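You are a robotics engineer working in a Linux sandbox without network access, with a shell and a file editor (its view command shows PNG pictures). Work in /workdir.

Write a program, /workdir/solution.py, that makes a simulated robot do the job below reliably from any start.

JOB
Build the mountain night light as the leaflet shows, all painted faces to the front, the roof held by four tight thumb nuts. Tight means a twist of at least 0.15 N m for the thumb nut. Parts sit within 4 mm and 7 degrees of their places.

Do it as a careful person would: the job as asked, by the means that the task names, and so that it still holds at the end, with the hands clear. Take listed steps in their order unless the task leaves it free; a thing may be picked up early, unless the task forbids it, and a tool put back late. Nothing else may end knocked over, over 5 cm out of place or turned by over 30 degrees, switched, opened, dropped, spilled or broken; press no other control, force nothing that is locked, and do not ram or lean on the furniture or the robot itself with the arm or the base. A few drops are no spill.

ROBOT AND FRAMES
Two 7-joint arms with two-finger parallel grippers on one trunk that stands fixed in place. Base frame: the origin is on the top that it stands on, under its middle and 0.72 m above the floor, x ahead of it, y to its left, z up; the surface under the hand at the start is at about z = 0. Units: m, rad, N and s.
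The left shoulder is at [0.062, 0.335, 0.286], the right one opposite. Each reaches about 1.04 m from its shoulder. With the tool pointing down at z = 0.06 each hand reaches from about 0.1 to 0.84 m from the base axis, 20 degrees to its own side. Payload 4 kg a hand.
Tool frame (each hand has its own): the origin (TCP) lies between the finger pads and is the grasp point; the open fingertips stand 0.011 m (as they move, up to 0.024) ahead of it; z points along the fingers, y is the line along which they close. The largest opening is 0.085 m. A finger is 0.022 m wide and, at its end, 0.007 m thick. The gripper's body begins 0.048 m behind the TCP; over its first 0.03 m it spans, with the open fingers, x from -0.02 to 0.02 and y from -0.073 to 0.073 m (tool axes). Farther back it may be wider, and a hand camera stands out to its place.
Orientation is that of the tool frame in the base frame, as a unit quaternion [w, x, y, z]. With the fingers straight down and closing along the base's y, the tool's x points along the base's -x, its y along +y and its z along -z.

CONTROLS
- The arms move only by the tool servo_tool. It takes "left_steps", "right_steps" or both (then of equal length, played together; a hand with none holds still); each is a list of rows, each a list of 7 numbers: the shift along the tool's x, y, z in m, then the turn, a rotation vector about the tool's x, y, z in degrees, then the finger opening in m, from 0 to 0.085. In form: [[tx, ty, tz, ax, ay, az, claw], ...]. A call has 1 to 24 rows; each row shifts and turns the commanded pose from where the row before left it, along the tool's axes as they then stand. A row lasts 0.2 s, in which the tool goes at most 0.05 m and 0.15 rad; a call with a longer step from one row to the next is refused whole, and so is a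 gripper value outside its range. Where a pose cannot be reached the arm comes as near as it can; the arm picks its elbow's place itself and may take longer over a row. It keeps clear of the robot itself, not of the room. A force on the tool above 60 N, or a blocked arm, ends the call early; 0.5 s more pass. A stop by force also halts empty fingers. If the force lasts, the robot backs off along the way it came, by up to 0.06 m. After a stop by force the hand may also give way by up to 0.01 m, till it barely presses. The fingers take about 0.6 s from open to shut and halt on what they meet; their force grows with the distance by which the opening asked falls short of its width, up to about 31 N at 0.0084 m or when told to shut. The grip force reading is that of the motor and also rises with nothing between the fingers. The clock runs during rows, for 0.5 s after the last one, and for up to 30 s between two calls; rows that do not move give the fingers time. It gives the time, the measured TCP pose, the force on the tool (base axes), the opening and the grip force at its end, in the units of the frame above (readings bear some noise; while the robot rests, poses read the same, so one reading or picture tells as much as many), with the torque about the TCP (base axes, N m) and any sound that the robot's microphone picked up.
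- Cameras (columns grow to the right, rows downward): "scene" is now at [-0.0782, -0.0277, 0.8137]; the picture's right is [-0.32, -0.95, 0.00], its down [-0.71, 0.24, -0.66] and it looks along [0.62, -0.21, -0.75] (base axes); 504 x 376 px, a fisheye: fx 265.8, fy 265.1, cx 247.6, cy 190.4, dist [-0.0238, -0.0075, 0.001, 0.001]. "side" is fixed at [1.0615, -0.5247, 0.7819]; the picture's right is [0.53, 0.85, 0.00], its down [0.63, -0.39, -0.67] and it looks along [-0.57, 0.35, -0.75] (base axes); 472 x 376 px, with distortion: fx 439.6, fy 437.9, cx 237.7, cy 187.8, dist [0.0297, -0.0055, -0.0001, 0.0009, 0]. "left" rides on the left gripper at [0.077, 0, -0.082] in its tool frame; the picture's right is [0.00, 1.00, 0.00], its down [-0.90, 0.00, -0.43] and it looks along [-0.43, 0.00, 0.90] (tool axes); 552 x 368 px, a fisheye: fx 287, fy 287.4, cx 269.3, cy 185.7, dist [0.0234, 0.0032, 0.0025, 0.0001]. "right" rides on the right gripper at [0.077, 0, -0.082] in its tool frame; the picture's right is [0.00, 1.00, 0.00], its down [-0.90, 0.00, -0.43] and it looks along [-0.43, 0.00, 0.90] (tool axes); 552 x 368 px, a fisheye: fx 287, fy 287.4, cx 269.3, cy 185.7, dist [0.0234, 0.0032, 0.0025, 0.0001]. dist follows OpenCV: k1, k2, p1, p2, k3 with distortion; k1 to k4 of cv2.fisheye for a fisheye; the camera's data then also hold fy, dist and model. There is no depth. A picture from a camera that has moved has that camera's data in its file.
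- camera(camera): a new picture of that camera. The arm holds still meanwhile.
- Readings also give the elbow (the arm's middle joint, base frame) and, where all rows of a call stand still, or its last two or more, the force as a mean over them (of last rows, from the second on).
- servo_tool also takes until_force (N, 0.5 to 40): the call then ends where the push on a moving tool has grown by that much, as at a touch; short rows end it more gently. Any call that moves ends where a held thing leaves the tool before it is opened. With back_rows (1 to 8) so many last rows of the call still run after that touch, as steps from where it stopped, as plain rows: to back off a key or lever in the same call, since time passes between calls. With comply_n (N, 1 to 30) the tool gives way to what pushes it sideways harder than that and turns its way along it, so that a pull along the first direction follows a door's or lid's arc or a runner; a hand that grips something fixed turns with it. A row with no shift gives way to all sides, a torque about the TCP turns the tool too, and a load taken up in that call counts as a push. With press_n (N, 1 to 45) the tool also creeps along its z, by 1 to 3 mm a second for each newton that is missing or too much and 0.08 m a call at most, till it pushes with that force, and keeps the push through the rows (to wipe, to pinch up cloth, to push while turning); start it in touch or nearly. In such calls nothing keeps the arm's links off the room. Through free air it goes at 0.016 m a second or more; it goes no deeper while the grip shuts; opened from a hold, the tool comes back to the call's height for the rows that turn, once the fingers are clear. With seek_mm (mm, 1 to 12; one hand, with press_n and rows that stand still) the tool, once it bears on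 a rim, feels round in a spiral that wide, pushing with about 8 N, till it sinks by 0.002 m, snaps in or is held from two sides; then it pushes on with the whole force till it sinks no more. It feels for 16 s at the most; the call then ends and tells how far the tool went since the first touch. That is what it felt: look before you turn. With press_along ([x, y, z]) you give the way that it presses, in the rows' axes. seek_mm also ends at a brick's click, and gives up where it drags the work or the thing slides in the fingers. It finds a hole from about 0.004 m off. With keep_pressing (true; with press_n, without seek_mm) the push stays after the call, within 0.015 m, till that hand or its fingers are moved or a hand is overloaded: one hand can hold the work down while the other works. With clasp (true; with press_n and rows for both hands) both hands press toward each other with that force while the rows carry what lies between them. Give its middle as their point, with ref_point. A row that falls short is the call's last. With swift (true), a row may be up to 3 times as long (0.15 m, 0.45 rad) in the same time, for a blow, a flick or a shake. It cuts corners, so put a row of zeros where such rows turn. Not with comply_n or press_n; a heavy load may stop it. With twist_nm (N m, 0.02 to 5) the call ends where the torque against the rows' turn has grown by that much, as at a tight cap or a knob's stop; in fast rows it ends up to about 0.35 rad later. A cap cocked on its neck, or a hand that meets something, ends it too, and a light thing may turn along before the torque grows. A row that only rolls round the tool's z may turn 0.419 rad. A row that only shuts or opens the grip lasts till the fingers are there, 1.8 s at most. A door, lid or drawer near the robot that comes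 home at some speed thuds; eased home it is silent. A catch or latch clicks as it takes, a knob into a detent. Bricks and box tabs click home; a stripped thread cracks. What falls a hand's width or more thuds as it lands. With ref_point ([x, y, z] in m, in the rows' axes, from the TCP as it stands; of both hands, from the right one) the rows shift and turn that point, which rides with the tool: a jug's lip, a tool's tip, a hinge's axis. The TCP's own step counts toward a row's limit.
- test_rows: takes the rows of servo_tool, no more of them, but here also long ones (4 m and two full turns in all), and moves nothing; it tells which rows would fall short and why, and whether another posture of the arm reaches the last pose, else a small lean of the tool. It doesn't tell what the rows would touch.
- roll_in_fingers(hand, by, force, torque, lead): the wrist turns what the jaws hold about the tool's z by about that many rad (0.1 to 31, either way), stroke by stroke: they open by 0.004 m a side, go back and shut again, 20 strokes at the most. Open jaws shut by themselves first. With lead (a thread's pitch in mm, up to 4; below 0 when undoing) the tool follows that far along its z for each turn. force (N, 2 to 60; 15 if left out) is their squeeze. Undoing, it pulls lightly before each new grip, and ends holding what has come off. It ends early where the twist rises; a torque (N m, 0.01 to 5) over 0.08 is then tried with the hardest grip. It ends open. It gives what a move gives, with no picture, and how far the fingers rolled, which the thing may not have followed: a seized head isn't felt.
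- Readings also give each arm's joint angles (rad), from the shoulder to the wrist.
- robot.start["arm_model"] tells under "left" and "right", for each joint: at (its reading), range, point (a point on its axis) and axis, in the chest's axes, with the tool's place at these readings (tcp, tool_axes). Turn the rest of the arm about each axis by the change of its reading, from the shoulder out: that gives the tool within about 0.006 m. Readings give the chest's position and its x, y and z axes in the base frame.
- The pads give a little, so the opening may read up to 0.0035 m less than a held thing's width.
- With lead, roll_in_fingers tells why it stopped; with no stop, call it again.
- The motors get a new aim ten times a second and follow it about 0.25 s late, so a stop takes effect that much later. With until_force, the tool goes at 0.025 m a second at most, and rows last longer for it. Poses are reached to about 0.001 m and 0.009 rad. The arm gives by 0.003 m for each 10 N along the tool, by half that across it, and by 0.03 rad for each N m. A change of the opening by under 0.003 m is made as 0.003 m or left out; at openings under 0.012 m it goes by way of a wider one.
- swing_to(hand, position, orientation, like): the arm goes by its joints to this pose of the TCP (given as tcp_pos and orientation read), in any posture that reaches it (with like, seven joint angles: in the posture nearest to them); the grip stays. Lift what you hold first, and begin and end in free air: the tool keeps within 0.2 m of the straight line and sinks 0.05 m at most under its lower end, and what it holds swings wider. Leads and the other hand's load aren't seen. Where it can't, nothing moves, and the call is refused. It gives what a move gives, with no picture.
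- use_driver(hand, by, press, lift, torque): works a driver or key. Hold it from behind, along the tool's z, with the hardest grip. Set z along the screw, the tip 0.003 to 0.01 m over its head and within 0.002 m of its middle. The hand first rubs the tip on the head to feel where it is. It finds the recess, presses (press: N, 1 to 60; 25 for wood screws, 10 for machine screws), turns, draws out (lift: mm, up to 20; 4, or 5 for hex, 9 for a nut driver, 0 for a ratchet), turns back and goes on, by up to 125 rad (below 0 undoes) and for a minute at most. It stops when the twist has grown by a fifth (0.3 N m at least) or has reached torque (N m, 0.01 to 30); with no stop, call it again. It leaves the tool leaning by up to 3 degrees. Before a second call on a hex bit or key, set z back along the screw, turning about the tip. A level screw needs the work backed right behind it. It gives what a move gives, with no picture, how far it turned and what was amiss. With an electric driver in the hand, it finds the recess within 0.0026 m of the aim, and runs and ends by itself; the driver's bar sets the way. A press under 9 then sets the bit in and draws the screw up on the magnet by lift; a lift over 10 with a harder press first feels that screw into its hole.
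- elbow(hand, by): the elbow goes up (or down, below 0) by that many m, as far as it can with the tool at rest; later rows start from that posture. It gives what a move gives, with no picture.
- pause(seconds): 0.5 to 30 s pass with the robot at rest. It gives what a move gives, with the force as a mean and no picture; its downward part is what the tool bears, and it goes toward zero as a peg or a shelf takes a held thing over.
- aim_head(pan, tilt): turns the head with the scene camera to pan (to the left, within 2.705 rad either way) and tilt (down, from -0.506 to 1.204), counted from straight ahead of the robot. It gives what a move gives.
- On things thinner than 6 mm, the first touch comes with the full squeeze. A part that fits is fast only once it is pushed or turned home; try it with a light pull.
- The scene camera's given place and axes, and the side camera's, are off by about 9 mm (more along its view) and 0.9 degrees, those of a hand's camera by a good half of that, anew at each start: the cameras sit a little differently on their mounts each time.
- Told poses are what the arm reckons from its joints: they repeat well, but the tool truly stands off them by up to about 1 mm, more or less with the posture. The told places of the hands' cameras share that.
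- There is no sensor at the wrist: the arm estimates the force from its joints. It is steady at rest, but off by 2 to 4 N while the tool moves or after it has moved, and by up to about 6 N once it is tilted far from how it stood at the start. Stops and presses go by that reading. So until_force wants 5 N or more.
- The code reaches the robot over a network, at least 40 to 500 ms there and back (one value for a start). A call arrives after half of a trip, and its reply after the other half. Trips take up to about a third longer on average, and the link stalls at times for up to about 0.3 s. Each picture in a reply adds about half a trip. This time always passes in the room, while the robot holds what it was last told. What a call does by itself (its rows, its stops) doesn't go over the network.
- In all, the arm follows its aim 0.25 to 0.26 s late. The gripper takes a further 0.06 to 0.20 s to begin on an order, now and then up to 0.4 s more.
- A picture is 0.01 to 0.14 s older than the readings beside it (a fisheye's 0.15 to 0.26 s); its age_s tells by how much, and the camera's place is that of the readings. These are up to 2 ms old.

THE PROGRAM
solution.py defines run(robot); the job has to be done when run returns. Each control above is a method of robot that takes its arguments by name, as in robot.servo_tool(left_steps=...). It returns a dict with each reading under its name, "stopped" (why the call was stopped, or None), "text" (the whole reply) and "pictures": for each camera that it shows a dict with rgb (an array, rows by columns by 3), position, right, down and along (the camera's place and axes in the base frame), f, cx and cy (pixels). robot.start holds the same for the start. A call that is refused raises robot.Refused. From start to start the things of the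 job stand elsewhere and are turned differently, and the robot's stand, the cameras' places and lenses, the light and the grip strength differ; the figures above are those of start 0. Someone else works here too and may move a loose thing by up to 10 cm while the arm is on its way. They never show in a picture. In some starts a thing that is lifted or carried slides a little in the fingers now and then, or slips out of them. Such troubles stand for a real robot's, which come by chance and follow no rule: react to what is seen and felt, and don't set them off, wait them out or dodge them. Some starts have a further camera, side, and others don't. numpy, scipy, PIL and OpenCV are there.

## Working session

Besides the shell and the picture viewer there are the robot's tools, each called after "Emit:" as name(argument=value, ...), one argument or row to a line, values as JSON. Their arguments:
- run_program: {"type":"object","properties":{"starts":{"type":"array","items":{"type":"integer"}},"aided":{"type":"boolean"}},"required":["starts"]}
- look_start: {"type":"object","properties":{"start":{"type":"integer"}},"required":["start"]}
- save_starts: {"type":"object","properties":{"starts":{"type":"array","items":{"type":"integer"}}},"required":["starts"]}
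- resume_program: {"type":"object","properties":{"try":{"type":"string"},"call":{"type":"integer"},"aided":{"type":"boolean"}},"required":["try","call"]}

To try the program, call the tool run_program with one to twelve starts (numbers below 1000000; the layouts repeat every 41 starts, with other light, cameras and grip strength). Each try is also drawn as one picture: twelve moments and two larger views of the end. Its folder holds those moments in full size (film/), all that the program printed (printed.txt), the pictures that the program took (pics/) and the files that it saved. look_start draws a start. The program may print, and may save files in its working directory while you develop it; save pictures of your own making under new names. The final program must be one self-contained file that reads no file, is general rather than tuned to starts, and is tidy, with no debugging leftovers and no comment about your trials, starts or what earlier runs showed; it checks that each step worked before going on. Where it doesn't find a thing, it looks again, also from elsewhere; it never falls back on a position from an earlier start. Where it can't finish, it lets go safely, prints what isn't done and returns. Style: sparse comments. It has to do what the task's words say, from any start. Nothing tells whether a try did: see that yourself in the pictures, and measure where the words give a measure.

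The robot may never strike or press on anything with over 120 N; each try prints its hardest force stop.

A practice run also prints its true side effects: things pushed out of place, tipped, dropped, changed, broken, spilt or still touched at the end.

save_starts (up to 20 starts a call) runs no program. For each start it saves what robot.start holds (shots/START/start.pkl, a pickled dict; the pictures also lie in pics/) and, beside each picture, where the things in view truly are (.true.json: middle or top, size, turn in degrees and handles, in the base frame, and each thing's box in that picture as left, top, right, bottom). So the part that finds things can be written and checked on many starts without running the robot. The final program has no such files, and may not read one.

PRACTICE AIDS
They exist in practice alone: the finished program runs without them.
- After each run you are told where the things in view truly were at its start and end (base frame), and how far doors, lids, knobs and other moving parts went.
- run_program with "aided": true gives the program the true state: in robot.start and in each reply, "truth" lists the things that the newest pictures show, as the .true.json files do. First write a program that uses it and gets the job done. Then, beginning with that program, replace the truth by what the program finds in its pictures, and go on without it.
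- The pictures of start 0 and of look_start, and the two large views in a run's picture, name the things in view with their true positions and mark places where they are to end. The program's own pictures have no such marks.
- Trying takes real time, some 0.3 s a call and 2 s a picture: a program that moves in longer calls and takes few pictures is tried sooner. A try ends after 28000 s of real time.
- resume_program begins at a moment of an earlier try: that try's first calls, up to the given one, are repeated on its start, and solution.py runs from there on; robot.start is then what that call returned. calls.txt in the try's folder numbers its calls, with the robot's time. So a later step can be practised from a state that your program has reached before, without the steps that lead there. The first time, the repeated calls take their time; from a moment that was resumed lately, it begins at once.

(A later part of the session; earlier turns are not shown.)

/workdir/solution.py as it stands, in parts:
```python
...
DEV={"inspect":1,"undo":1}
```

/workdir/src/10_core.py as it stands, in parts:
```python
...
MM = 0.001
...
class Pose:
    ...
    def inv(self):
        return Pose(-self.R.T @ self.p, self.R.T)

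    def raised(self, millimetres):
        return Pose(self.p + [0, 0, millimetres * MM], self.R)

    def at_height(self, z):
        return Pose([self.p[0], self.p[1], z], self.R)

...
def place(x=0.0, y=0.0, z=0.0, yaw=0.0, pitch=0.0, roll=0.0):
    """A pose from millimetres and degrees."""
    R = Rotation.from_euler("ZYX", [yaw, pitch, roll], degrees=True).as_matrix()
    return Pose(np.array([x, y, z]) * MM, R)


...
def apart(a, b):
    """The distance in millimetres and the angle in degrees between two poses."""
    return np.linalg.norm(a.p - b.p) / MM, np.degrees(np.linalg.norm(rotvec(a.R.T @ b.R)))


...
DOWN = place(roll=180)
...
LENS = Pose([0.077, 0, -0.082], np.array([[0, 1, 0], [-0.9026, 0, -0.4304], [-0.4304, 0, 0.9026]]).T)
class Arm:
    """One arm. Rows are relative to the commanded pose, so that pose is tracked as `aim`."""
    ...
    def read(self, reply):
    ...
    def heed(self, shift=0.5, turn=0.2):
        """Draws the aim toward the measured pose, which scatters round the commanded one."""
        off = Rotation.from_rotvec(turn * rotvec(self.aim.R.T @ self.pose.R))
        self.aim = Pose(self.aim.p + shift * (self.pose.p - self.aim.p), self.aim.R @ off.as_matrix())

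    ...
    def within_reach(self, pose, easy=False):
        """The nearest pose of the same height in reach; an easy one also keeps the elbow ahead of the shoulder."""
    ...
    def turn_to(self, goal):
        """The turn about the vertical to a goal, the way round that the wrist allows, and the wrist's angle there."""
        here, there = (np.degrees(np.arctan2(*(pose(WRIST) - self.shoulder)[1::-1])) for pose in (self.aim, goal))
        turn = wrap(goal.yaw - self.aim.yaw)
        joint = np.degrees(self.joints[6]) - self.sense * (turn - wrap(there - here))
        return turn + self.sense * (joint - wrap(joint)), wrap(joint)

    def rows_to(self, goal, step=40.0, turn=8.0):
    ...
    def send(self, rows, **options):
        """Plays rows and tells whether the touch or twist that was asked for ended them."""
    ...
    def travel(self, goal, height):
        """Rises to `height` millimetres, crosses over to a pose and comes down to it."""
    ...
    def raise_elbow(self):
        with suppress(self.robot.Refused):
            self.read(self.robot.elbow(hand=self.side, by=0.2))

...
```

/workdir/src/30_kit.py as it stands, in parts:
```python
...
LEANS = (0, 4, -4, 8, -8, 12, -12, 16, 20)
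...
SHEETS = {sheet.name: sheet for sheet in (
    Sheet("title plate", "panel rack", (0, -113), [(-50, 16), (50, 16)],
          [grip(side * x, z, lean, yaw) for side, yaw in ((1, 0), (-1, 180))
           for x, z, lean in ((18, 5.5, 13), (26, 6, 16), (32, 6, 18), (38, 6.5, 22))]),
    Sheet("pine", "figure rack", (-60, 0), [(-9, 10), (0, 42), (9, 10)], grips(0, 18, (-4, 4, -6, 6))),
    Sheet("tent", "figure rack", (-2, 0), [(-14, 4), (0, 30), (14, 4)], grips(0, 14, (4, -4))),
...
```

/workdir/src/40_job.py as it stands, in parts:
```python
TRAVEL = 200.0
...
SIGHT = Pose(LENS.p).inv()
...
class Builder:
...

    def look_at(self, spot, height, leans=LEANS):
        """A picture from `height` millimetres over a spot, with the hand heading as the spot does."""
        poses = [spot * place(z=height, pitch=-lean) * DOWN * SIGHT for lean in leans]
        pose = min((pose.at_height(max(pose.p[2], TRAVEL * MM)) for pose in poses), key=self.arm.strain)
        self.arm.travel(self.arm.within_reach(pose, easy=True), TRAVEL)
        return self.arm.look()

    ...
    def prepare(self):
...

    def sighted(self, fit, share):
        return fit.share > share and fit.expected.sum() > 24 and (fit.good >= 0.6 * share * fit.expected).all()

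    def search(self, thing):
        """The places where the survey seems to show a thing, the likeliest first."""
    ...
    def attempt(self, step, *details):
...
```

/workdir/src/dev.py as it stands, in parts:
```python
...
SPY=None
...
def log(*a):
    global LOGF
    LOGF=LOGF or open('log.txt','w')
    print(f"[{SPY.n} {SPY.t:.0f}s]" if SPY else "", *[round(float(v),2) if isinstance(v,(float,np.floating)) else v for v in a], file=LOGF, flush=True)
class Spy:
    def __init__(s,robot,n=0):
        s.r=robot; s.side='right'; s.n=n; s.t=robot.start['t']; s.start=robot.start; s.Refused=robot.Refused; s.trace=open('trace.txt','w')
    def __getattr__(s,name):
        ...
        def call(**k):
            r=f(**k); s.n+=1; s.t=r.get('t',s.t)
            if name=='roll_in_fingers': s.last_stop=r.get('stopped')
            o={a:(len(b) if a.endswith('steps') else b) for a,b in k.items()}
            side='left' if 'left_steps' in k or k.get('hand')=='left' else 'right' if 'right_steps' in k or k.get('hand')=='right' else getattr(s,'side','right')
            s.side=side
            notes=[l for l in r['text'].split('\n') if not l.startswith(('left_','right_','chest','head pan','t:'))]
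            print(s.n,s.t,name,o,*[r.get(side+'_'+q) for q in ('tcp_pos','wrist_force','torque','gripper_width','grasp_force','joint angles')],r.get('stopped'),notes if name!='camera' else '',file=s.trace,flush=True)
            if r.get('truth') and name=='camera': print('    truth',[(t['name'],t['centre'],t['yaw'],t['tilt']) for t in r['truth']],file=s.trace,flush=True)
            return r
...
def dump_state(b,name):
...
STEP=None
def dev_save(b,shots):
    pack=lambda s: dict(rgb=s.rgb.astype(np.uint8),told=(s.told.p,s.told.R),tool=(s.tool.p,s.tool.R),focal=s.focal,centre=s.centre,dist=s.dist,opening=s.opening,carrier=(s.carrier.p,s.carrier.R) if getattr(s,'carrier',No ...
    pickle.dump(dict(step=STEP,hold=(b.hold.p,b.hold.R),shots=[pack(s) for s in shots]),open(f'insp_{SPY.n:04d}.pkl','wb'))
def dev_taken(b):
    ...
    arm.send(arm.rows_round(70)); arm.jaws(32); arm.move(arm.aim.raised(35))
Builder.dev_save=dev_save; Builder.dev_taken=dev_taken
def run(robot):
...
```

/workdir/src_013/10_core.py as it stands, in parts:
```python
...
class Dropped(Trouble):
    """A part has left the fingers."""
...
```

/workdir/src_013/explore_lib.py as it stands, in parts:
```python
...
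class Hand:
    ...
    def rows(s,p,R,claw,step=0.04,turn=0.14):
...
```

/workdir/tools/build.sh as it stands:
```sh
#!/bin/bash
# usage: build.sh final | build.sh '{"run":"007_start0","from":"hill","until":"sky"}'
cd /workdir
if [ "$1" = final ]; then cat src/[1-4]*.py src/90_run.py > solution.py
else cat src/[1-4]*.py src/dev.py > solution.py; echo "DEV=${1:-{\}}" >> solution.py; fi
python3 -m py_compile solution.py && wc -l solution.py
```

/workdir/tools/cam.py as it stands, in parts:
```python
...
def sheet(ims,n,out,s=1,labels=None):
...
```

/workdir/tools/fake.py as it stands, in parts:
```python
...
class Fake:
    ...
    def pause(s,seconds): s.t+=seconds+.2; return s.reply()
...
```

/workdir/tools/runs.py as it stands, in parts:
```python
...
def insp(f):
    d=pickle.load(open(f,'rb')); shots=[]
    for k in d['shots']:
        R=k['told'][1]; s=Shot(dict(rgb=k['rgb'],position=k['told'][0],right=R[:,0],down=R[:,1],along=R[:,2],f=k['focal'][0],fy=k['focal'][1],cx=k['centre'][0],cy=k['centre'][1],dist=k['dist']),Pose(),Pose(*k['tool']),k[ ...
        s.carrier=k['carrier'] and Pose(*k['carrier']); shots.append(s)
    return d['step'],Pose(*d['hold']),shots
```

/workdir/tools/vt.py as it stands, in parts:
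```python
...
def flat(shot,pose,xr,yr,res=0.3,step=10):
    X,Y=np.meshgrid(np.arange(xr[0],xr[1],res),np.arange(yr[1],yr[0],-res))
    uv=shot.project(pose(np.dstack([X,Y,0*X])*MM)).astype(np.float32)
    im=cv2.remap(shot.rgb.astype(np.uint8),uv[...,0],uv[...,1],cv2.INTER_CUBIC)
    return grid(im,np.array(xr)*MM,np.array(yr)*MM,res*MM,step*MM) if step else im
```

View /workdir/view/a.png

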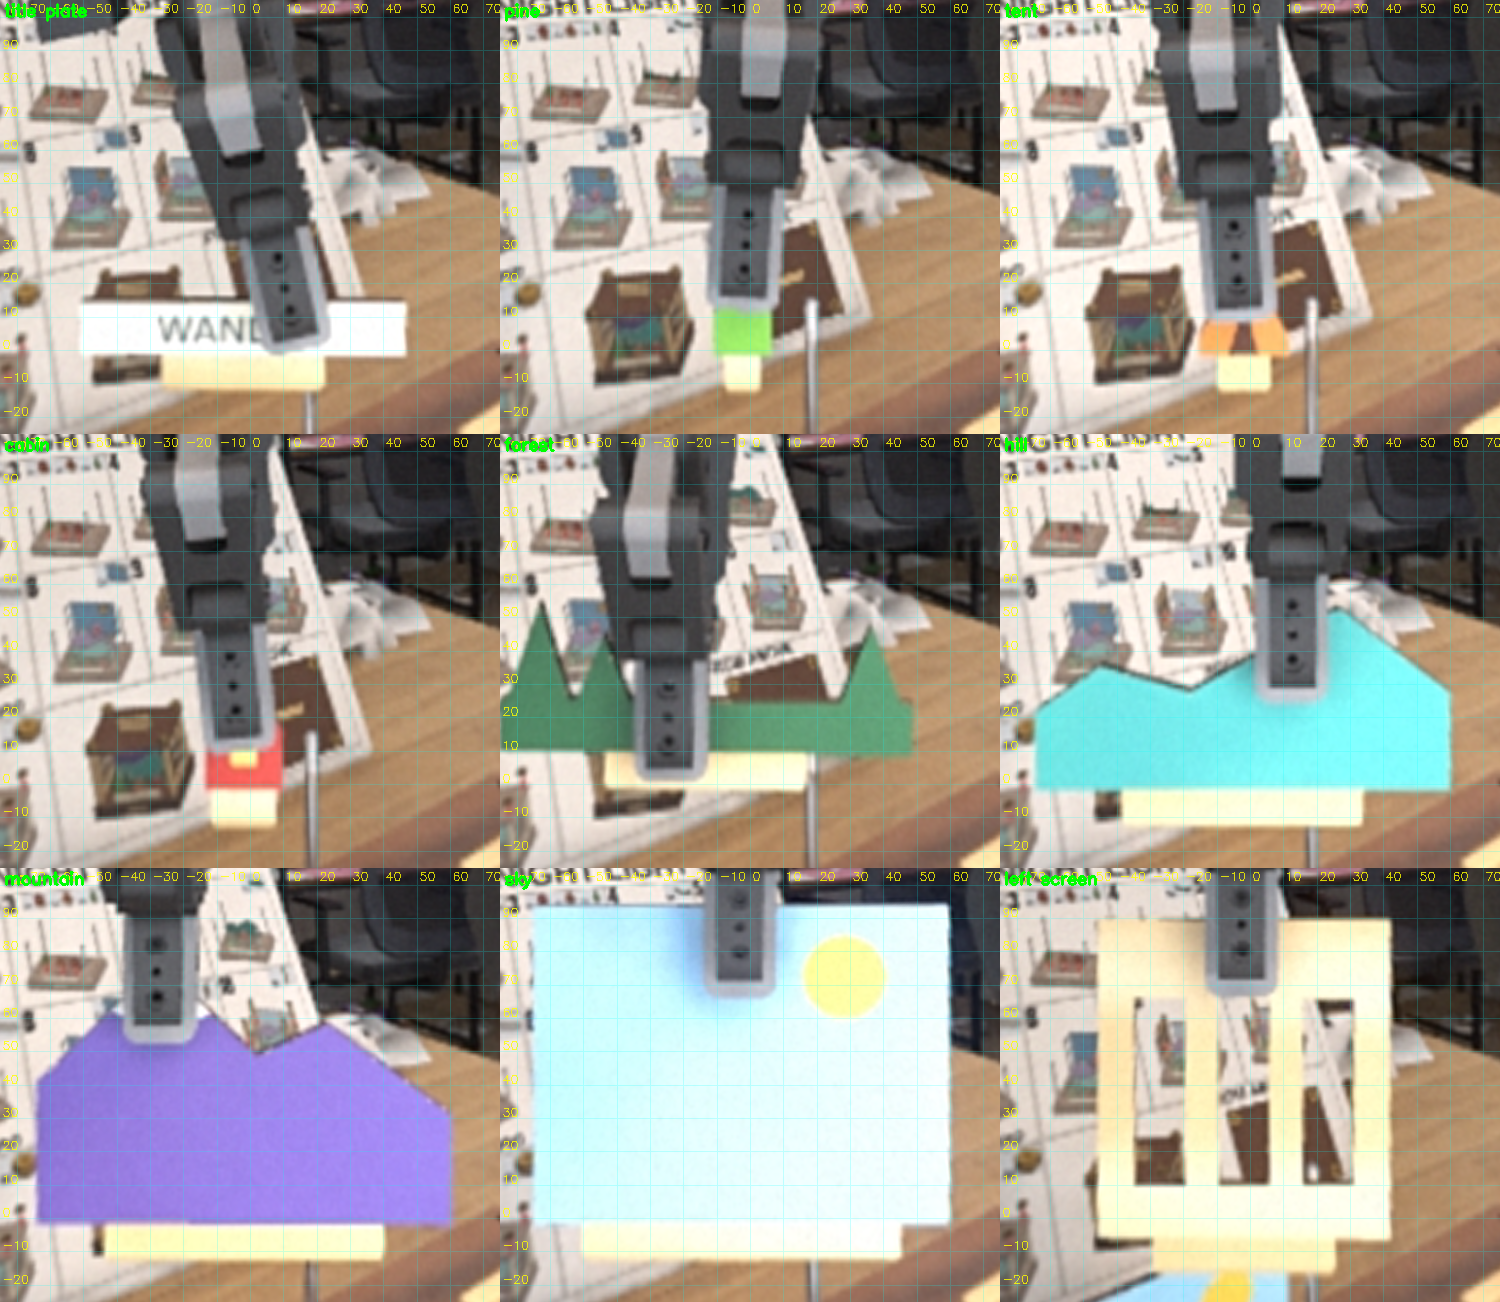

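```bash
cd /workdir && cat > /tmp/b.py <<'E'
import glob,re,ast,numpy as np
for r in sorted(glob.glob('runs/0*')):
    try: L=[l for l in open(r+'/trace.txt') if not l.startswith(' ')]
    except: continue
    steps=[(int(m[1]),m[2]) for m in re.finditer(r'\[(\d+) \d+s\] == (.*)',open(r+'/log.txt').read())] if glob.glob(r+'/log.txt') else []
    prev=None;hist=[]
    for l in L:
        m=re.search(r'^(\d+) ([\d.]+) (\w+) (\{.*?\}) (\[.*?\]) \[.*?\] \[.*?\] ([\d.]+) ([\d.]+)',l)
        if not m: continue
        n,t,p,w,f=int(m[1]),float(m[2]),np.array(ast.literal_eval(m[5]))*1000,float(m[6])*1000,float(m[7])
        if prev and w<1.5 and prev[3]>3 and prev[4]>12:
            k=len(hist)-1
            while k>0 and hist[k-1][4]>12 and hist[k-1][3]>3: k-=1
            g=hist[k]
            print(r[5:],n,(['']+[b for a,b in steps if a<n])[-1],'moved',(p-g[2]).round(),'prev',(prev[2]-g[2]).round(),'dt',round(t-g[1],1),m[4],'F',prev[4])
        prev=(n,t,p,w,f); hist.append(prev)
E
python3 /tmp/b.py; sed -n '/^1029 /,/^1031 /p' runs/015_start9/trace.txt | grep -v truth | cut -c1-600
```

```text
007_start2 159  moved [ 91. 117. 157.] prev [ 0.  0. 23.] dt 3.3 {'left_steps': 11} F 16.8
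008_start10 290 nut 3 moved [-217.   43.  125.] prev [-216.   44.  128.] dt 37.7 {'hand': 'right', 'by': 6.3, 'force': 15, 'torque': 0.25, 'lead': 1} F 30.7
008_start10 332 nut 4 moved [-60.  57.  98.] prev [-61.  56.  99.] dt 38.9 {'hand': 'right', 'by': 6.3, 'force': 15, 'torque': 0.25, 'lead': 1} F 30.6
008_start19 225 nut 1 moved [-217.  173.  140.] prev [-217.  173.  140.] dt 36.5 {'hand': 'right', 'by': 6.3, 'force': 15, 'torque': 0.25, 'lead': 1} F 43.8
008_start19 253 nut 2 moved [-136.  172.  132.] prev [-136.  169.  132.] dt 47.3 {'hand': 'right', 'by': 6.3, 'force': 15, 'torque': 0.25, 'lead': 1} F 43.8
008_start19 278 nut 3 moved [-326.   53.  127.] prev [-326.   52.  130.] dt 41.5 {'hand': 'right', 'by': 6.3, 'force': 15, 'torque': 0.25, 'lead': 1} F 44.2
008_start19 306 nut 4 moved [-240.   63.  132.] prev [-240.   63.  130.] dt 42.2 {'hand': 'right', 'by': 6.3, 'force': 15, 'torque': 0.25, 'lead': 1} F 44.3
008_start3 218 nut 1 moved [-275.   -1.  141.] prev [-277.   -1.  140.] dt 37.9 {'hand': 'left', 'by': 6.3, 'force': 15, 'torque': 0.25, 'lead': 1} F 23.6
008_start37 285 nut 3 moved [-283. -197.  130.] prev [-283. -198.  128.] dt 43.0 {'hand': 'left', 'by': 6.3, 'force': 15, 'torque': 0.25, 'lead': 1} F 31.6
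013_start1 67 pine moved [ -0.   0. 124.] prev [-0.  0. 24.] dt 4.3 {'right_steps': 7} F 39.0
013_start13 66 pine moved [ 0. -0. 24.] prev [0. 0. 0.] dt 2.8 {'left_steps': 3} F 20.8
013_start43 67 pine moved [  1.   0. 149.] prev [ 0. -0. 23.] dt 4.1 {'left_steps': 7} F 29.0
013_start43 486 nut 3 moved [-25.   3. 174.] prev [-0.  0. 25.] dt 4.6 {'left_steps': 13} F 32.8
013_start9 194 mountain moved [ 0. -0. 24.] prev [0. 0. 0.] dt 2.9 {'right_steps': 3} F 17.4
015_start12 104 tent moved [-0.  0. 24.] prev [0. 0. 0.] dt 1.5 {'left_steps': 3} F 30.0
015_start12 177 forest moved [ -0.   0. 155.] prev [ 0. -0. 24.] dt 3.0 {'left_steps': 11} F 30.1
015_start12 249 mountain moved [ 0. -0. 24.] prev [0. 0. 0.] dt 1.6 {'left_steps': 3} F 29.8
015_start60 166 forest moved [  8.   3. 161.] prev [-0. -0. 24.] dt 3.7 {'right_steps': 11} F 41.2
015_start9 1030 nut 1 moved [-22.  30. -84.] prev [ 1. -0.  0.] dt 4.4 {'right_steps': 22} F 20.7
1029 1655.0 camera {'camera': 'right'} None None None None None None None 
1030 1658.2 servo_tool {'right_steps': 22} [0.4364, -0.1104, 0.2676] [1.4, -0.8, 0.7] [0.23, 0.17, -0.16] 0.0 15.2 [0.412, 0.347, -0.164, 1.569, 0.065, 1.23, 0.955] stopped in row 12 (right hand): the held thing left the tool; the commanded pose is now the measured one ["right joints allow a turn about the tool's z of: [5.061, -3.142]", 'stopped in row 12 (right hand): the held thing left the tool; the commanded pose is now the measured one']
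1031 1660.0 servo_tool {'left_steps': 2} [0.3801, 0.561, 0.3992] [0.7, 0.9, -0.6] [0.01, -0.02, 0.06] 0.0853 0.0 [-0.358, 0.19, 0.349, 1.356, -0.066, 1.604, -0.691] None ["left joints allow a turn about the tool's z of: [3.84, -2.443]"]
```

```bash
cd /workdir && python3 - <<'E'
import json,glob
f=sorted(glob.glob('shots/0/pics/*.true.json'))
seen={}
for g in f:
    d=json.load(open(g))
    for t in (d if isinstance(d,list) else d['things']): seen.setdefault((t['name'],tuple(t['centre'])),t)
for t in seen.values(): print({k:v for k,v in t.items() if k not in('box',)})
E
cat > /tmp/c.py <<'E'
exec(open('tools/runs.py').read())
ims=[];L=[]
for run,c in (('12',336),('8',83),('9',819),('15',266),('15',380),('15',473),('15',498),('60',113)):
    step,hold,shots=insp(f'runs/015_start{run}/insp_{int(c):04d}.pkl')
    w={'light bar':15,'pillar 1':16,'roof':14,'nut 1':22.7}.get(step,4)
    for s in shots:
        P=s.carrier*DOWN
        side=np.sign(P.inv()(s.eye.p)[1])
        ims.append(flat(s,P*place(y=(w/2+6.5)*side,roll=90),(-25,25),(-50,30),0.14,5)); L.append(step)
sheet(ims[:8],4,'view/a.png',labels=L)
sheet(ims[8:],4,'view/b.png',labels=L[8:])
E
python3 /tmp/c.py
```

```text
{'name': 'night light base', 'centre': [0.512, -0.171, 0.079], 'size': [0.18, 0.14, 0.142], 'yaw': 3.0, 'tilt': 0, 'foot_top_z': [0.008, 0.15]}
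{'name': 'title plate', 'centre': [0.277, -0.301, 0.022], 'size': [0.1, 0.004, 0.028], 'yaw': 3.0, 'tilt': 0, 'foot_top_z': [0.009, 0.036]}
{'name': 'tent figure', 'centre': [0.517, -0.297, 0.029], 'size': [0.028, 0.004, 0.041], 'yaw': 3.0, 'tilt': 0, 'foot_top_z': [0.009, 0.05]}
{'name': 'pine figure', 'centre': [0.459, -0.3, 0.035], 'size': [0.018, 0.004, 0.054], 'yaw': 3.0, 'tilt': 0, 'foot_top_z': [0.009, 0.062]}
{'name': 'cabin figure', 'centre': [0.577, -0.295, 0.03], 'size': [0.024, 0.004, 0.042], 'yaw': 3.0, 'tilt': 0, 'foot_top_z': [0.009, 0.051]}
{'name': 'forest panel', 'centre': [0.276, -0.264, 0.037], 'size': [0.128, 0.004, 0.057], 'yaw': 3.0, 'tilt': 0, 'foot_top_z': [0.009, 0.066]}
{'name': 'hill panel', 'centre': [0.274, -0.227, 0.042], 'size': [0.128, 0.004, 0.068], 'yaw': 3.0, 'tilt': 0, 'foot_top_z': [0.009, 0.076]}
{'name': 'mountain panel', 'centre': [0.272, -0.19, 0.054], 'size': [0.128, 0.004, 0.092], 'yaw': 3.0, 'tilt': 0, 'foot_top_z': [0.009, 0.1]}
{'name': 'sky panel', 'centre': [0.271, -0.153, 0.063], 'size': [0.128, 0.004, 0.11], 'yaw': 3.0, 'tilt': 0, 'foot_top_z': [0.009, 0.118]}
{'name': 'side screen', 'centre': [0.269, -0.114, 0.063], 'size': [0.09, 0.004, 0.11], 'yaw': 3.0, 'tilt': 0, 'foot_top_z': [0.009, 0.118]}
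{'name': 'side screen', 'centre': [0.267, -0.075, 0.063], 'size': [0.09, 0.004, 0.11], 'yaw': 3.0, 'tilt': 0, 'foot_top_z': [0.009, 0.118]}
{'name': 'light bar', 'centre': [0.507, -0.056, 0.021], 'size': [0.09, 0.015, 0.026], 'yaw': 3.0, 'tilt': 0, 'foot_top_z': [0.008, 0.034]}
{'name': 'night light roof', 'centre': [0.729, -0.104, 0.034], 'size': [0.18, 0.14, 0.027], 'yaw': 3.0, 'tilt': 0, 'foot_top_z': [0.02, 0.047]}
{'name': 'corner pillar', 'centre': [0.664, -0.221, 0.058], 'size': [0.016, 0.016, 0.1], 'yaw': 3.0, 'tilt': 0, 'foot_top_z': [0.008, 0.108]}
{'name': 'corner pillar', 'centre': [0.712, -0.219, 0.058], 'size': [0.016, 0.016, 0.1], 'yaw': 3.0, 'tilt': 0, 'foot_top_z': [0.008, 0.108]}
{'name': 'corner pillar', 'centre': [0.76, -0.217, 0.058], 'size': [0.016, 0.016, 0.1], 'yaw': 3.0, 'tilt': 0, 'foot_top_z': [0.008, 0.108]}
```

View /workdir/view/a.png

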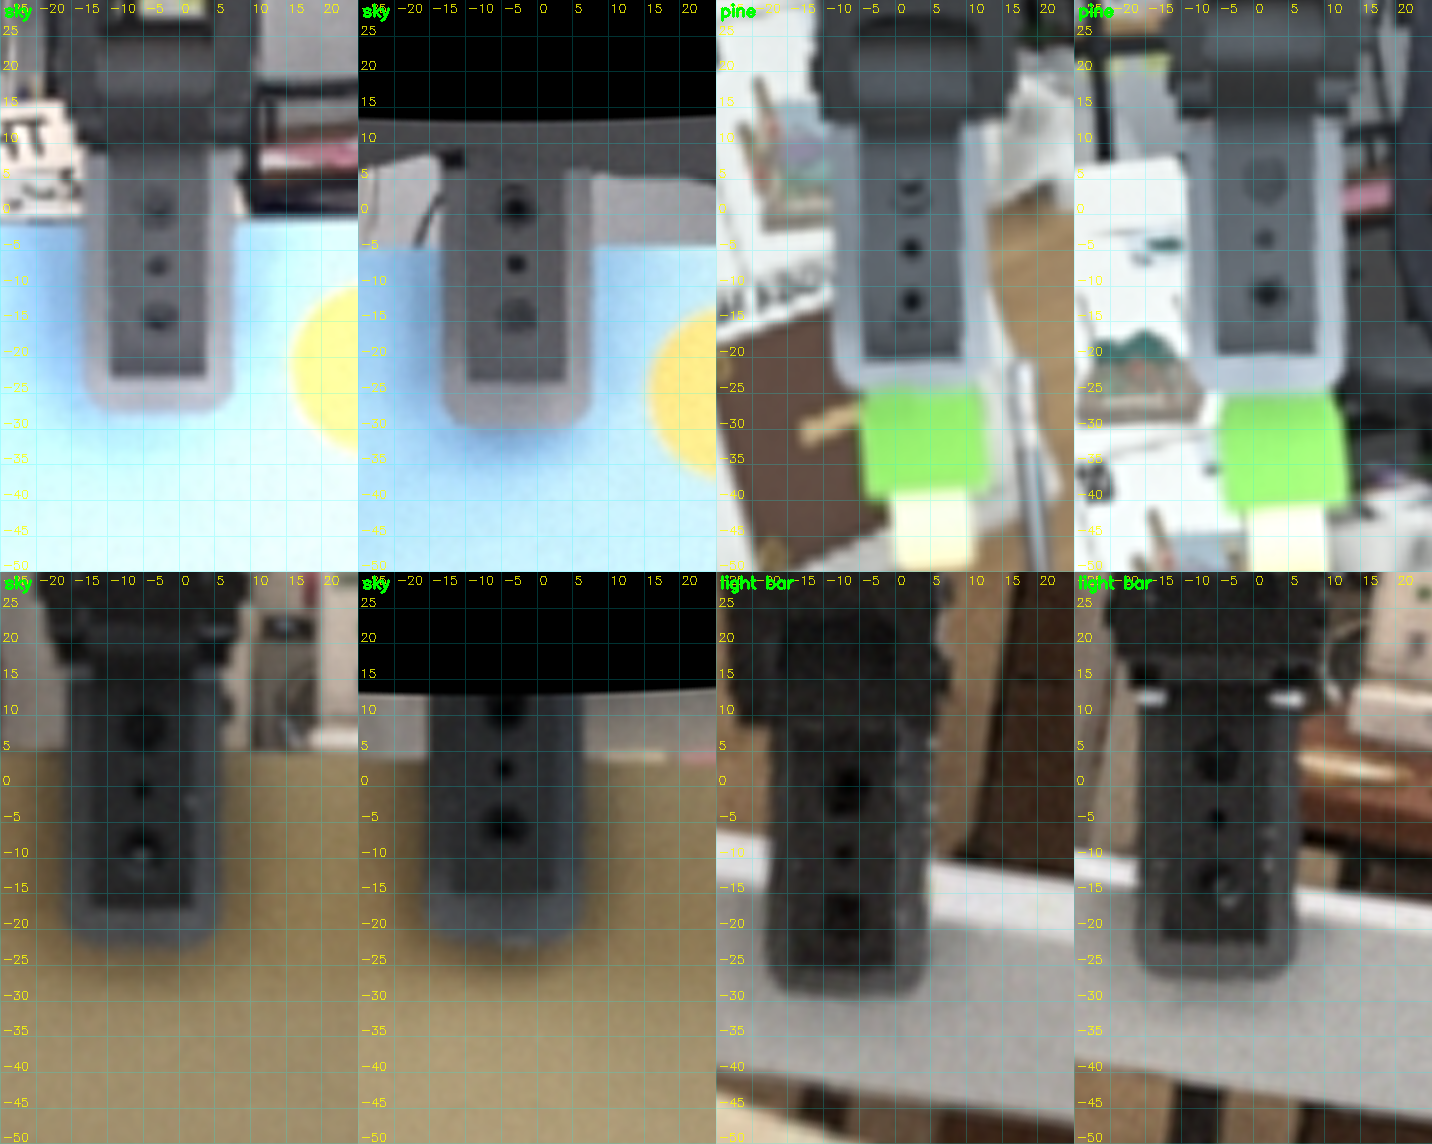

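View /workdir/view/b.png

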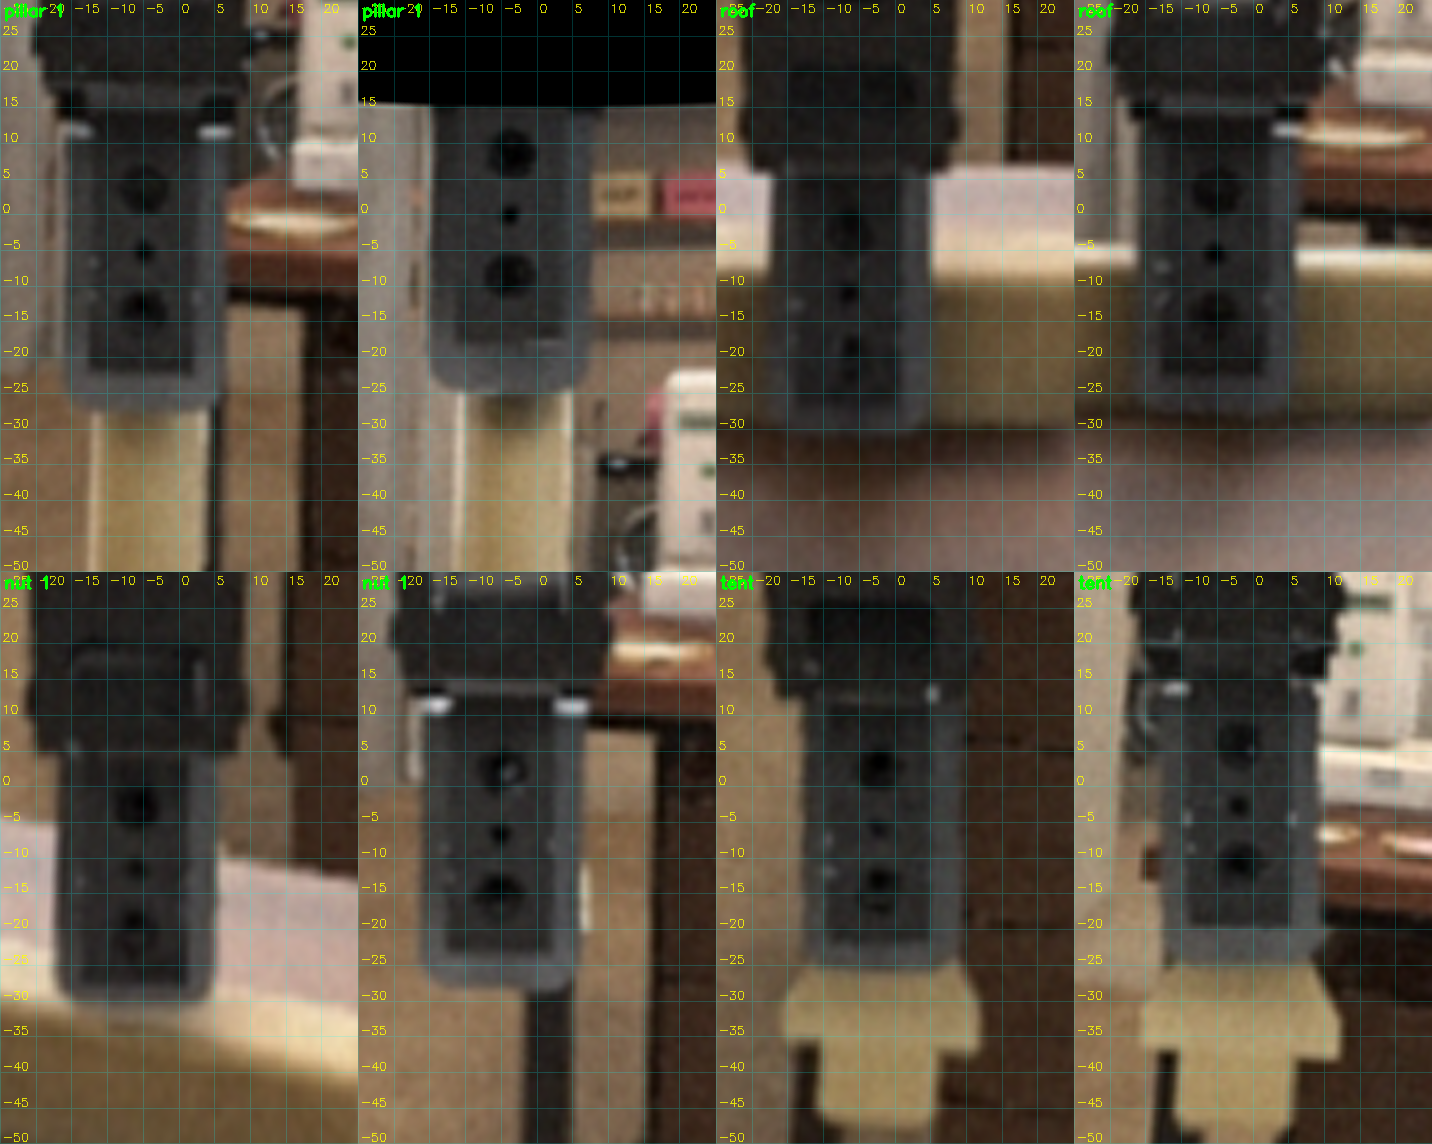

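```bash
cd /workdir
python3 - <<'E'
s=open('src/40_job.py').read()
s=s.replace('''    def look_at(self, spot, height, leans=LEANS):
        """A picture from `height` millimetres over a spot, with the hand heading as the spot does."""
        poses = [spot * place(z=height, pitch=-lean) * DOWN * SIGHT for lean in leans]
''','''    def look_at(self, spot, height, leans=LEANS, roll=0.0):
        """A picture from `height` millimetres over a spot, with the hand heading as the spot does."""
        poses = [spot * place(z=height, roll=roll) * place(pitch=-lean) * DOWN * SIGHT for lean in leans]
''')
s=s.replace('''    def sighted(self, fit, share):''','''    def look_closely(self, point):
        """Pictures of a place from all sides."""
        x, y, _ = self.base.pose.inv()(point) / MM
        shots = []
        for along, across, lean in ((30, 0, 16), (160, -60, -4), (40, -170, 12), (-80, -70, 30), (30, 140, 16)):
            across = min(y + across, 100) - y
            shots.append(self.look_at(self.base.pose * place(x + along, y + across), 270, (lean,), -across / 7))
        return shots

    def sighted(self, fit, share):''')
open('src/40_job.py','w').write(s)
s=open('src/dev.py').read()
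s=s.replace('''def dev_save(b,shots):
    pack=lambda''','''def dev_save(b,shots,kind='insp',**more):
    pack=lambda''')
s=s.replace('''hold=(b.hold.p,b.hold.R),shots=[pack(s) for s in shots]),open(f'insp_{SPY.n:04d}.pkl','wb'))''','''hold=b.hold and (b.hold.p,b.hold.R),shots=[pack(s) for s in shots],mount=(b.arm.mount.p,b.arm.mount.R),truth=SPY.truths[-len(shots):],
        things={k:(t.pose and (t.pose.p,t.pose.R),list(t.load)) for k,t in b.things.items()},**more),open(f'{kind}_{SPY.n:04d}.pkl','wb'))''')
s=s.replace("s.r=robot;","s.truths=[]; s.r=robot;")
s=s.replace("            if r.get('truth') and name=='camera':","            if name=='camera': s.truths.append(r.get('truth'))\n            if s.t>DEV.get('cap',2300): raise RuntimeError('dev time cap')\n            if r.get('truth') and name=='camera':")
s=s.replace("Builder.dev_save=dev_save;",'''class Dropped(Exception): pass
def drop_now(b,rng):
    arm=b.arm; rows=arm.rows_to(arm.within_reach(arm.aim.raised(150)),30); k=rng.integers(0,3)
    for r in rows[k:]: r[6]=(b.part.width+6)*MM
    arm.claw=rows[-1][6]; arm.holding=None; arm.send(rows); arm.heed(); log('dropped at row',k)
def drops(b):
    global STEP
    rng=np.random.default_rng(int(b.base.pose.p[0]*1e6))
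    fig=rng.choice(['pine','tent','cabin']); panel=rng.choice(['title plate','forest','hill','mountain','sky','left screen'],p=[.15,.15,.15,.15,.2,.2])
    def taken(b):
        if STEP in (fig,panel,'light bar','pillar 1','roof','nut 1'): drop_now(b,rng); raise Dropped
    Builder.dev_taken=taken
    names=list(SHEETS); todo=[n for n in names[:names.index(panel)+1] if SHEETS[n].rack=='panel rack']+[fig,'light bar','pillar 1','roof','nut 1']
    steps={n:s for n,*s in b.steps() if n in todo}
    order=[n for n in steps if n not in('pillar 1','roof')]+['roof','pillar 1']
    for name in order:
        STEP=name; dump_state(b,name); log('==',name)
        try: b.attempt(*steps[name])
        except Dropped:
            b.arm.claw=.085; dump_state(b,'after '+name); log('== after',name); dev_save(b,b.look_closely(b.source.p),'drop',source=(b.source.p,b.source.R))
        except Trouble as e: log('GAVE UP',e)
    print(fig,panel)
Builder.dev_save=dev_save;''')
open('src/dev.py','w').write(s)
E
tools/build.sh '{"experiment":"drops","cap":800}'
cat > /tmp/d.py <<'E'
__name__='x'
exec(open('tools/fake.py').read())
for n in (0,19,3,12,2):
    r=Fake(n); candidates=lambda *a,**k:[(1,r.B)]; calibrate=lambda *a:(Pose(),r.B,0); b=Builder(r); b.prepare()
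    def look(arm): arm.read(arm.robot.pause(seconds=.5)); return arm.pose*LENS
    Arm.look=look
    for p in ((-240,-120),(-240,70),(0,-127),(0,115),(150,-57),(220,57),(200,-120)):
        r.step=str(p); P=(r.B*place(*p,-20)).p
        try: E=b.look_closely(P)
        except Trouble as e: print(e); continue
        print(n,p,[(*((r.B.inv()(e.p)/MM)[:2]-p).round().astype(int).tolist(),*np.degrees(np.arctan2(e.inv()(P)[:2],e.inv()(P)[2])).round().astype(int).tolist()) for e in E])
    print(r.notes,r.t)
E
python3 /tmp/d.py
```

```text
1157 solution.py
0 (-240, -120) [(230, 36, 6, 29), (168, -62, -3, 0), (59, -203, -11, -4), (-176, -242, -29, -24), (54, 189, 13, 0)]
a pose is out of reach
a pose is out of reach
a pose is out of reach
a pose is out of reach
0 (220, 57) [(30, 0, 0, -4), (54, -74, -6, -19), (40, -170, -6, -7), (-80, -70, -3, -10), (30, 43, 2, -4)]
a pose is out of reach
{'jump': (110, '(-240, -120)'), 'swivel': (180, '(0, 115)'), 'j6': (117, '(200, -120)'), '-j6': (-35, '(-240, -120)'), '-j2': (83, '(-240, 70)'), 'flip': ('right', '(-240, -120)'), 'SHORT': ['(-240, -120)', '(-240, -120)', '(-240, 70)', '(0, -127)', '(0, 115)', '(0, 115)', '(150, -57)', '(200, -120)']} 98.20000000000059
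19 (-240, -120) [(239, 151, 25, 30), (232, -78, -5, 8), (63, -242, -15, -4), (-218, -152, -17, -30), (41, 200, 15, -3)]
a pose is out of reach
a pose is out of reach
19 (0, 115) [(370, -110, 4, 46), (330, -101, 4, 24), (110, -158, 0, 15), (14, 4, 13, 12), (50, -12, 2, 5)]
19 (150, -57) [(23, -12, -1, -2), (150, -77, -3, 0), (28, -174, -6, -5), (-78, -68, -3, -8), (35, 136, 6, -3)]
19 (220, 57) [(31, -4, 0, -2), (114, -72, -4, -8), (37, -172, -6, -6), (-81, -69, -3, -10), (31, 42, 2, -3)]
19 (200, -120) [(28, -1, 0, -4), (140, -60, -3, -4), (38, -170, -6, -7), (-80, -70, -3, -10), (30, 140, 6, -4)]
{'jump': (170, '(-240, -120)'), 'swivel': (173, '(0, -127)'), 'j6': (117, '(0, 115)'), '-j6': (-38, '(-240, -120)'), '-j2': (86, '(0, 115)'), 'flip': ('right', '(-240, -120)'), 'SHORT': ['(-240, -120)', '(-240, -120)', '(-240, 70)', '(0, -127)', '(0, 115)']} 122.00000000000077
3 (-240, -120) [(31, 4, 1, -3), (162, 13, 10, 0), (92, 65, 35, 8), (-16, 58, 21, 1), (30, 140, 6, -4)]
a pose is out of reach
3 (0, -127) [(28, -5, -1, -4), (128, 45, 16, -5), (29, 56, 35, -7), (-67, 1, 10, -9), (30, 140, 6, -4)]
3 (0, 115) [(30, -15, -1, -4), (160, -60, -3, -1), (40, -170, -6, -7), (-80, -70, -3, -10), (30, -15, -1, -4)]
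3 (150, -57) [(30, 0, 0, -4), (110, 32, 14, -8), (1, 3, 25, -13), (-80, -70, -3, -10), (30, 140, 6, -4)]
3 (220, 57) [(30, 0, 0, -4), (131, -23, 4, -5), (11, -88, 8, -11), (-80, -70, -3, -10), (30, 43, 2, -4)]
3 (200, -120) [(29, 2, 0, -4), (70, 100, 28, -15), (-24, 72, 40, -19), (-85, -14, 7, -12), (30, 140, 6, -4)]
{'jump': (24, '(220, 57)'), 'swivel': (66, ''), 'j6': (117, '(-240, -120)'), '-j6': (-29, '(150, -57)'), '-j2': (2, ''), 'flip': ('right', ''), 'SHORT': ['(-240, 70)']} 120.90000000000065
a pose is out of reach
a pose is out of reach
a pose is out of reach
a pose is out of reach
a pose is out of reach
a pose is out of reach
a pose is out of reach
{'jump': (350, '(0, 115)'), 'swivel': (179, '(200, -120)'), 'j6': (117, '(200, -120)'), '-j6': (-51, ''), '-j2': (126, '(0, 115)'), 'flip': ('right', ''), 'SHORT': ['(-240, -120)', '(-240, 70)', '(0, -127)', '(0, 115)', '(150, -57)', '(150, -57)', '(220, 57)', '(200, -120)', '(200, -120)']} 92.70000000000056
a pose is out of reach
a pose is out of reach
a pose is out of reach
a pose is out of reach
2 (150, -57) [(30, 0, 0, -4), (131, 5, 9, -5), (16, -10, 23, -10), (-80, -70, -3, -10), (30, 140, 6, -4)]
2 (220, 57) [(30, 0, 0, -4), (157, -56, -2, -1), (24, -108, 4, -9), (-80, -70, -3, -10), (30, 43, 2, -4)]
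2 (200, -120) [(30, 0, 0, -4), (96, 75, 22, -10), (-4, 58, 36, -14), (-80, -20, 6, -11), (30, 140, 6, -4)]
{'jump': (37, '(0, -127)'), 'swivel': (66, ''), 'j6': (115, '(150, -57)'), '-j6': (-36, '(150, -57)'), '-j2': (1, ''), 'flip': ('right', ''), 'SHORT': ['(-240, -120)', '(-240, 70)', '(0, -127)', '(0, 115)']} 100.80000000000051
```

```bash
cd /workdir && python3 - <<'E'
s=open('src/40_job.py').read()
s=s.replace(", leans=LEANS, roll=0.0):",", leans=LEANS):").replace("place(z=height, roll=roll) * place(pitch=-lean)","place(z=height, pitch=-lean)")
a=s.index("    def look_closely"); b=s.index("    def sighted")
s=s[:a]+'''    def look_closely(self, point):
        """Pictures of a place from all sides."""
        arm, shots = self.arm, []
        spot = place(*point / MM, np.degrees(np.arctan2(*(point - arm.shoulder)[1::-1])))
        middle = arm.sense * arm.turn_to(spot * DOWN)[1]
        for yaw in (-140, -70, 0, 70, 140):
            poses = [spot * place(pitch=lean) * place(yaw=middle + yaw) * place(130, 0, 270) * DOWN * SIGHT
                     for lean in (0, 6, -6, 12, -12, 18, 24)]
            poses = [pose.at_height(max(pose.p[2], TRAVEL * MM)) for pose in poses]
            pose = min(poses, key=lambda pose: round(apart(pose, arm.within_reach(pose, easy=True))[0]))
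            arm.travel(arm.within_reach(pose, easy=True), TRAVEL)
            arm.raise_elbow()
            shots.append(arm.look())
        return shots

'''+s[b:]
open('src/40_job.py','w').write(s)
s=open('src/dev.py').read()
s=s.replace("b.look_closely(b.source.p)","b.look_closely(b.source.at_height(.025).p)")
open('src/dev.py','w').write(s)
E
sed -i 's/,-20))/,-9))/' /tmp/d.py; python3 /tmp/d.py | cut -c1-170; cat tools/kin.py
```

```text
0 (-240, -120) [(-10, -77, 0, 0), (101, -117, 0, 0), (158, 4, 0, 0), (98, 128, 0, 0), (-13, 90, 0, 0)]
0 (-240, 70) [(28, -89, 0, 0), (137, -38, 0, 0), (94, 90, 0, 0), (-33, 138, 0, 0), (-88, 32, 0, 0)]
0 (0, -127) [(-90, -94, 0, 0), (58, -116, 0, 0), (129, 15, 0, 0), (30, 126, 0, 0), (-108, 72, 0, 0)]
0 (0, 115) [(-33, -126, 0, 0), (107, -74, 0, 0), (106, 75, 0, 0), (-34, 125, 0, 0), (-130, 11, 0, 0)]
0 (150, -57) [(-79, -104, 0, 0), (70, -109, 0, 0), (127, 29, 0, 0), (16, 129, 0, 0), (-116, 59, 0, 0)]
0 (220, 57) [(-65, -112, 0, 0), (56, -108, 0, 0), (66, 28, 0, 0), (-27, 122, 0, 0), (-122, 45, 0, 0)]
0 (200, -120) [(-96, -88, 0, 0), (50, -120, 0, 0), (101, 5, 0, 0), (39, 124, 0, 0), (-103, 79, 0, 0)]
{'jump': (14, '(-240, 70)'), 'swivel': (44, '(150, -57)'), 'j6': (96, '(220, 57)'), '-j6': (-45, '(-240, 70)'), '-j2': (5, '(-240, 70)'), 'flip': ('right', '(-240, 70)')}
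19 (-240, -120) [(27, -69, 0, 0), (138, -99, 0, 0), (204, 32, 0, -1), (109, 144, 0, 0), (6, 96, 0, 0)]
19 (-240, 70) [(43, -81, 0, 0), (141, -12, 0, 0), (91, 129, 0, 0), (-58, 130, 0, 0), (-93, 16, 0, 0)]
19 (0, -127) [(-104, -78, 0, 0), (38, -124, 0, 0), (130, -7, 0, 0), (51, 120, 0, 0), (-95, 89, 0, 0)]
19 (0, 115) [(-48, -121, 0, 0), (97, -87, 0, 0), (115, 61, 0, 0), (-18, 129, 0, 0), (-127, 27, 0, 0)]
19 (150, -57) [(-94, -90, 0, 0), (52, -119, 0, 0), (130, 8, 0, 0), (37, 125, 0, 0), (-105, 77, 0, 0)]
19 (220, 57) [(-78, -104, 0, 0), (71, -109, 0, 0), (99, 20, 0, 0), (16, 129, 0, 0), (-116, 59, 0, 0)]
19 (200, -120) [(-102, -80, 0, 0), (40, -124, 0, 0), (130, -4, 0, 0), (48, 121, 0, 0), (-97, 87, 0, 0)]
{'jump': (16, ''), 'swivel': (55, '(150, -57)'), 'j6': (101, ''), '-j6': (-44, ''), '-j2': (58, '(220, 57)'), 'flip': ('right', '(-240, 70)')} 192.3999999999982
3 (-240, -120) [(-56, 117, 0, 0), (-129, -12, 0, 0), (-27, -97, 0, 0), (112, -46, 0, 0), (106, 75, 0, 0)]
3 (-240, 70) [(-66, 112, 0, 0), (-128, -23, 0, 0), (-22, -128, 0, 0), (113, -64, 0, 0), (99, 84, 0, 0)]
3 (0, -127) [(-111, 68, 0, 0), (-107, -53, 0, 0), (36, -95, 0, 0), (125, 25, 0, 0), (47, 121, 0, 0)]
3 (0, 115) [(-114, 63, 0, 0), (-98, -86, 0, 0), (47, -121, 0, 0), (130, 3, 0, 0), (42, 123, 0, 0)]
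3 (150, -57) [(-125, 36, 0, 0), (-77, -105, 0, 0), (60, -82, 0, 0), (126, 31, 0, 0), (14, 129, 0, 0)]
3 (220, 57) [(-128, 21, 0, 0), (-63, -114, 0, 0), (85, -98, 0, 0), (122, 46, 0, 0), (-2, 130, 0, 0)]
3 (200, -120) [(-137, 62, 0, 0), (-103, -53, 0, 0), (45, -56, 0, 0), (101, 81, 0, 0), (3, 154, 0, 0)]
{'jump': (10, ''), 'swivel': (66, ''), 'j6': (100, ''), '-j6': (-51, ''), '-j2': (2, ''), 'flip': ('right', '')} 202.0999999999978
12 (-240, -120) [(-33, 126, 0, 0), (-120, 39, 0, 0), (-46, -90, 0, 0), (101, -65, 0, 0), (118, 54, 0, 0)]
12 (-240, 70) [(-41, 123, 0, 0), (-130, 3, 0, 0), (-47, -121, 0, 0), (98, -86, 0, 0), (114, 62, 0, 0)]
12 (0, -127) [(-99, 84, 0, 0), (-113, -64, 0, 0), (21, -99, 0, 0), (128, -24, 0, 0), (66, 112, 0, 0)]
12 (0, 115) [(-97, 87, 0, 0), (-115, -61, 0, 0), (18, -129, 0, 0), (127, -27, 0, 0), (69, 110, 0, 0)]
12 (150, -57) [(-119, 53, 0, 0), (-91, -93, 0, 0), (57, -117, 0, 0), (129, 13, 0, 0), (32, 126, 0, 0)]
12 (220, 57) [(-125, 36, 0, 0), (-77, -105, 0, 0), (73, -108, 0, 0), (126, 31, 0, 0), (14, 129, 0, 0)]
12 (200, -120) [(-119, 51, 0, 0), (-98, -68, 0, 0), (39, -60, 0, 0), (120, 42, 0, 0), (30, 127, 0, 0)]
{'jump': (11, ''), 'swivel': (70, ''), 'j6': (102, ''), '-j6': (-51, ''), '-j2': (1, ''), 'flip': ('right', '')} 201.89999999999782
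2 (-240, -120) [(-41, 123, 0, 0), (-122, 31, 0, 0), (-40, -93, 0, 0), (105, -59, 0, 0), (114, 62, 0, 0)]
2 (-240, 70) [(-49, 120, 0, 0), (-130, -5, 0, 0), (-40, -124, 0, 0), (103, -80, 0, 0), (110, 69, 0, 0)]
2 (0, -127) [(-104, 78, 0, 0), (-112, -42, 0, 0), (27, -98, 0, 0), (129, -16, 0, 0), (59, 116, 0, 0)]
2 (0, 115) [(-104, 78, 0, 0), (-109, -71, 0, 0), (29, -127, 0, 0), (129, -16, 0, 0), (59, 116, 0, 0)]
2 (150, -57) [(-121, 47, 0, 0), (-86, -98, 0, 0), (62, -114, 0, 0), (129, 20, 0, 0), (26, 127, 0, 0)]
2 (220, 57) [(-126, 31, 0, 0), (-72, -108, 0, 0), (77, -105, 0, 0), (125, 37, 0, 0), (8, 130, 0, 0)]
2 (200, -120) [(-121, 46, 0, 0), (-96, -72, 0, 0), (42, -59, 0, 0), (118, 47, 0, 0), (25, 128, 0, 0)]
{'jump': (11, ''), 'swivel': (66, ''), 'j6': (101, ''), '-j6': (-50, ''), '-j2': (1, ''), 'flip': ('right', '')} 202.69999999999777
import pickle,re,ast,glob,numpy as np
from scipy.spatial.transform import Rotation as Ro
np.set_printoptions(suppress=True,precision=3,linewidth=170)
S=pickle.load(open('/workdir/shots/0/start.pkl','rb')); M=S['arm_model']; CH=np.array(S['chest position'])
def fk(side,q):
    m=M[side]; R=np.eye(3); p=np.zeros(3); ax=[]; pt=[]
    for i in range(7):
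        a=np.array(m['axis'][i]); a=a/np.linalg.norm(a); c=np.array(m['point'][i])
        ax.append(R@a); pt.append(R@c+p)
        r=Ro.from_rotvec(a*(q[i]-m['at'][i])).as_matrix()
        p=p+R@(c-r@c); R=R@r
    t=R@np.array(m['tcp'])+p
    J=np.array([np.r_[np.cross(a,t-c),a] for a,c in zip(ax,pt)]).T
    return t+CH,R@np.array(m['tool_axes']).T,J,np.array(pt)+CH
def rows(run):
    out=[]; side='right'
    for l in open(f'/workdir/runs/{run}/trace.txt'):
        if l.startswith('    ') or 'servo_tool' not in l: continue
        side='left' if 'left_steps' in l else 'right'
        m=re.findall(r'\[[-\d., e]+\]',l)
        out.append((int(l.split()[0]),side,np.array(ast.literal_eval(m[0])),np.array(ast.literal_eval(m[3])),int(re.search(r"steps': (\d+)",l)[1])))
    return out
def swivel(side,q):
    t,R,J,P=fk(side,q); s,e,w=P[1],P[3],P[5]; u=(w-s)/np.linalg.norm(w-s)
    up=np.array([0,0,1.])-u*u[2]; up/=np.linalg.norm(up); left=np.cross(up,u); d=e-s
    return np.degrees(np.arctan2(d@left,d@up))
```

```bash
cd /workdir && tools/build.sh '{"experiment":"drops","cap":850}'
```

```text
1163 solution.py
```

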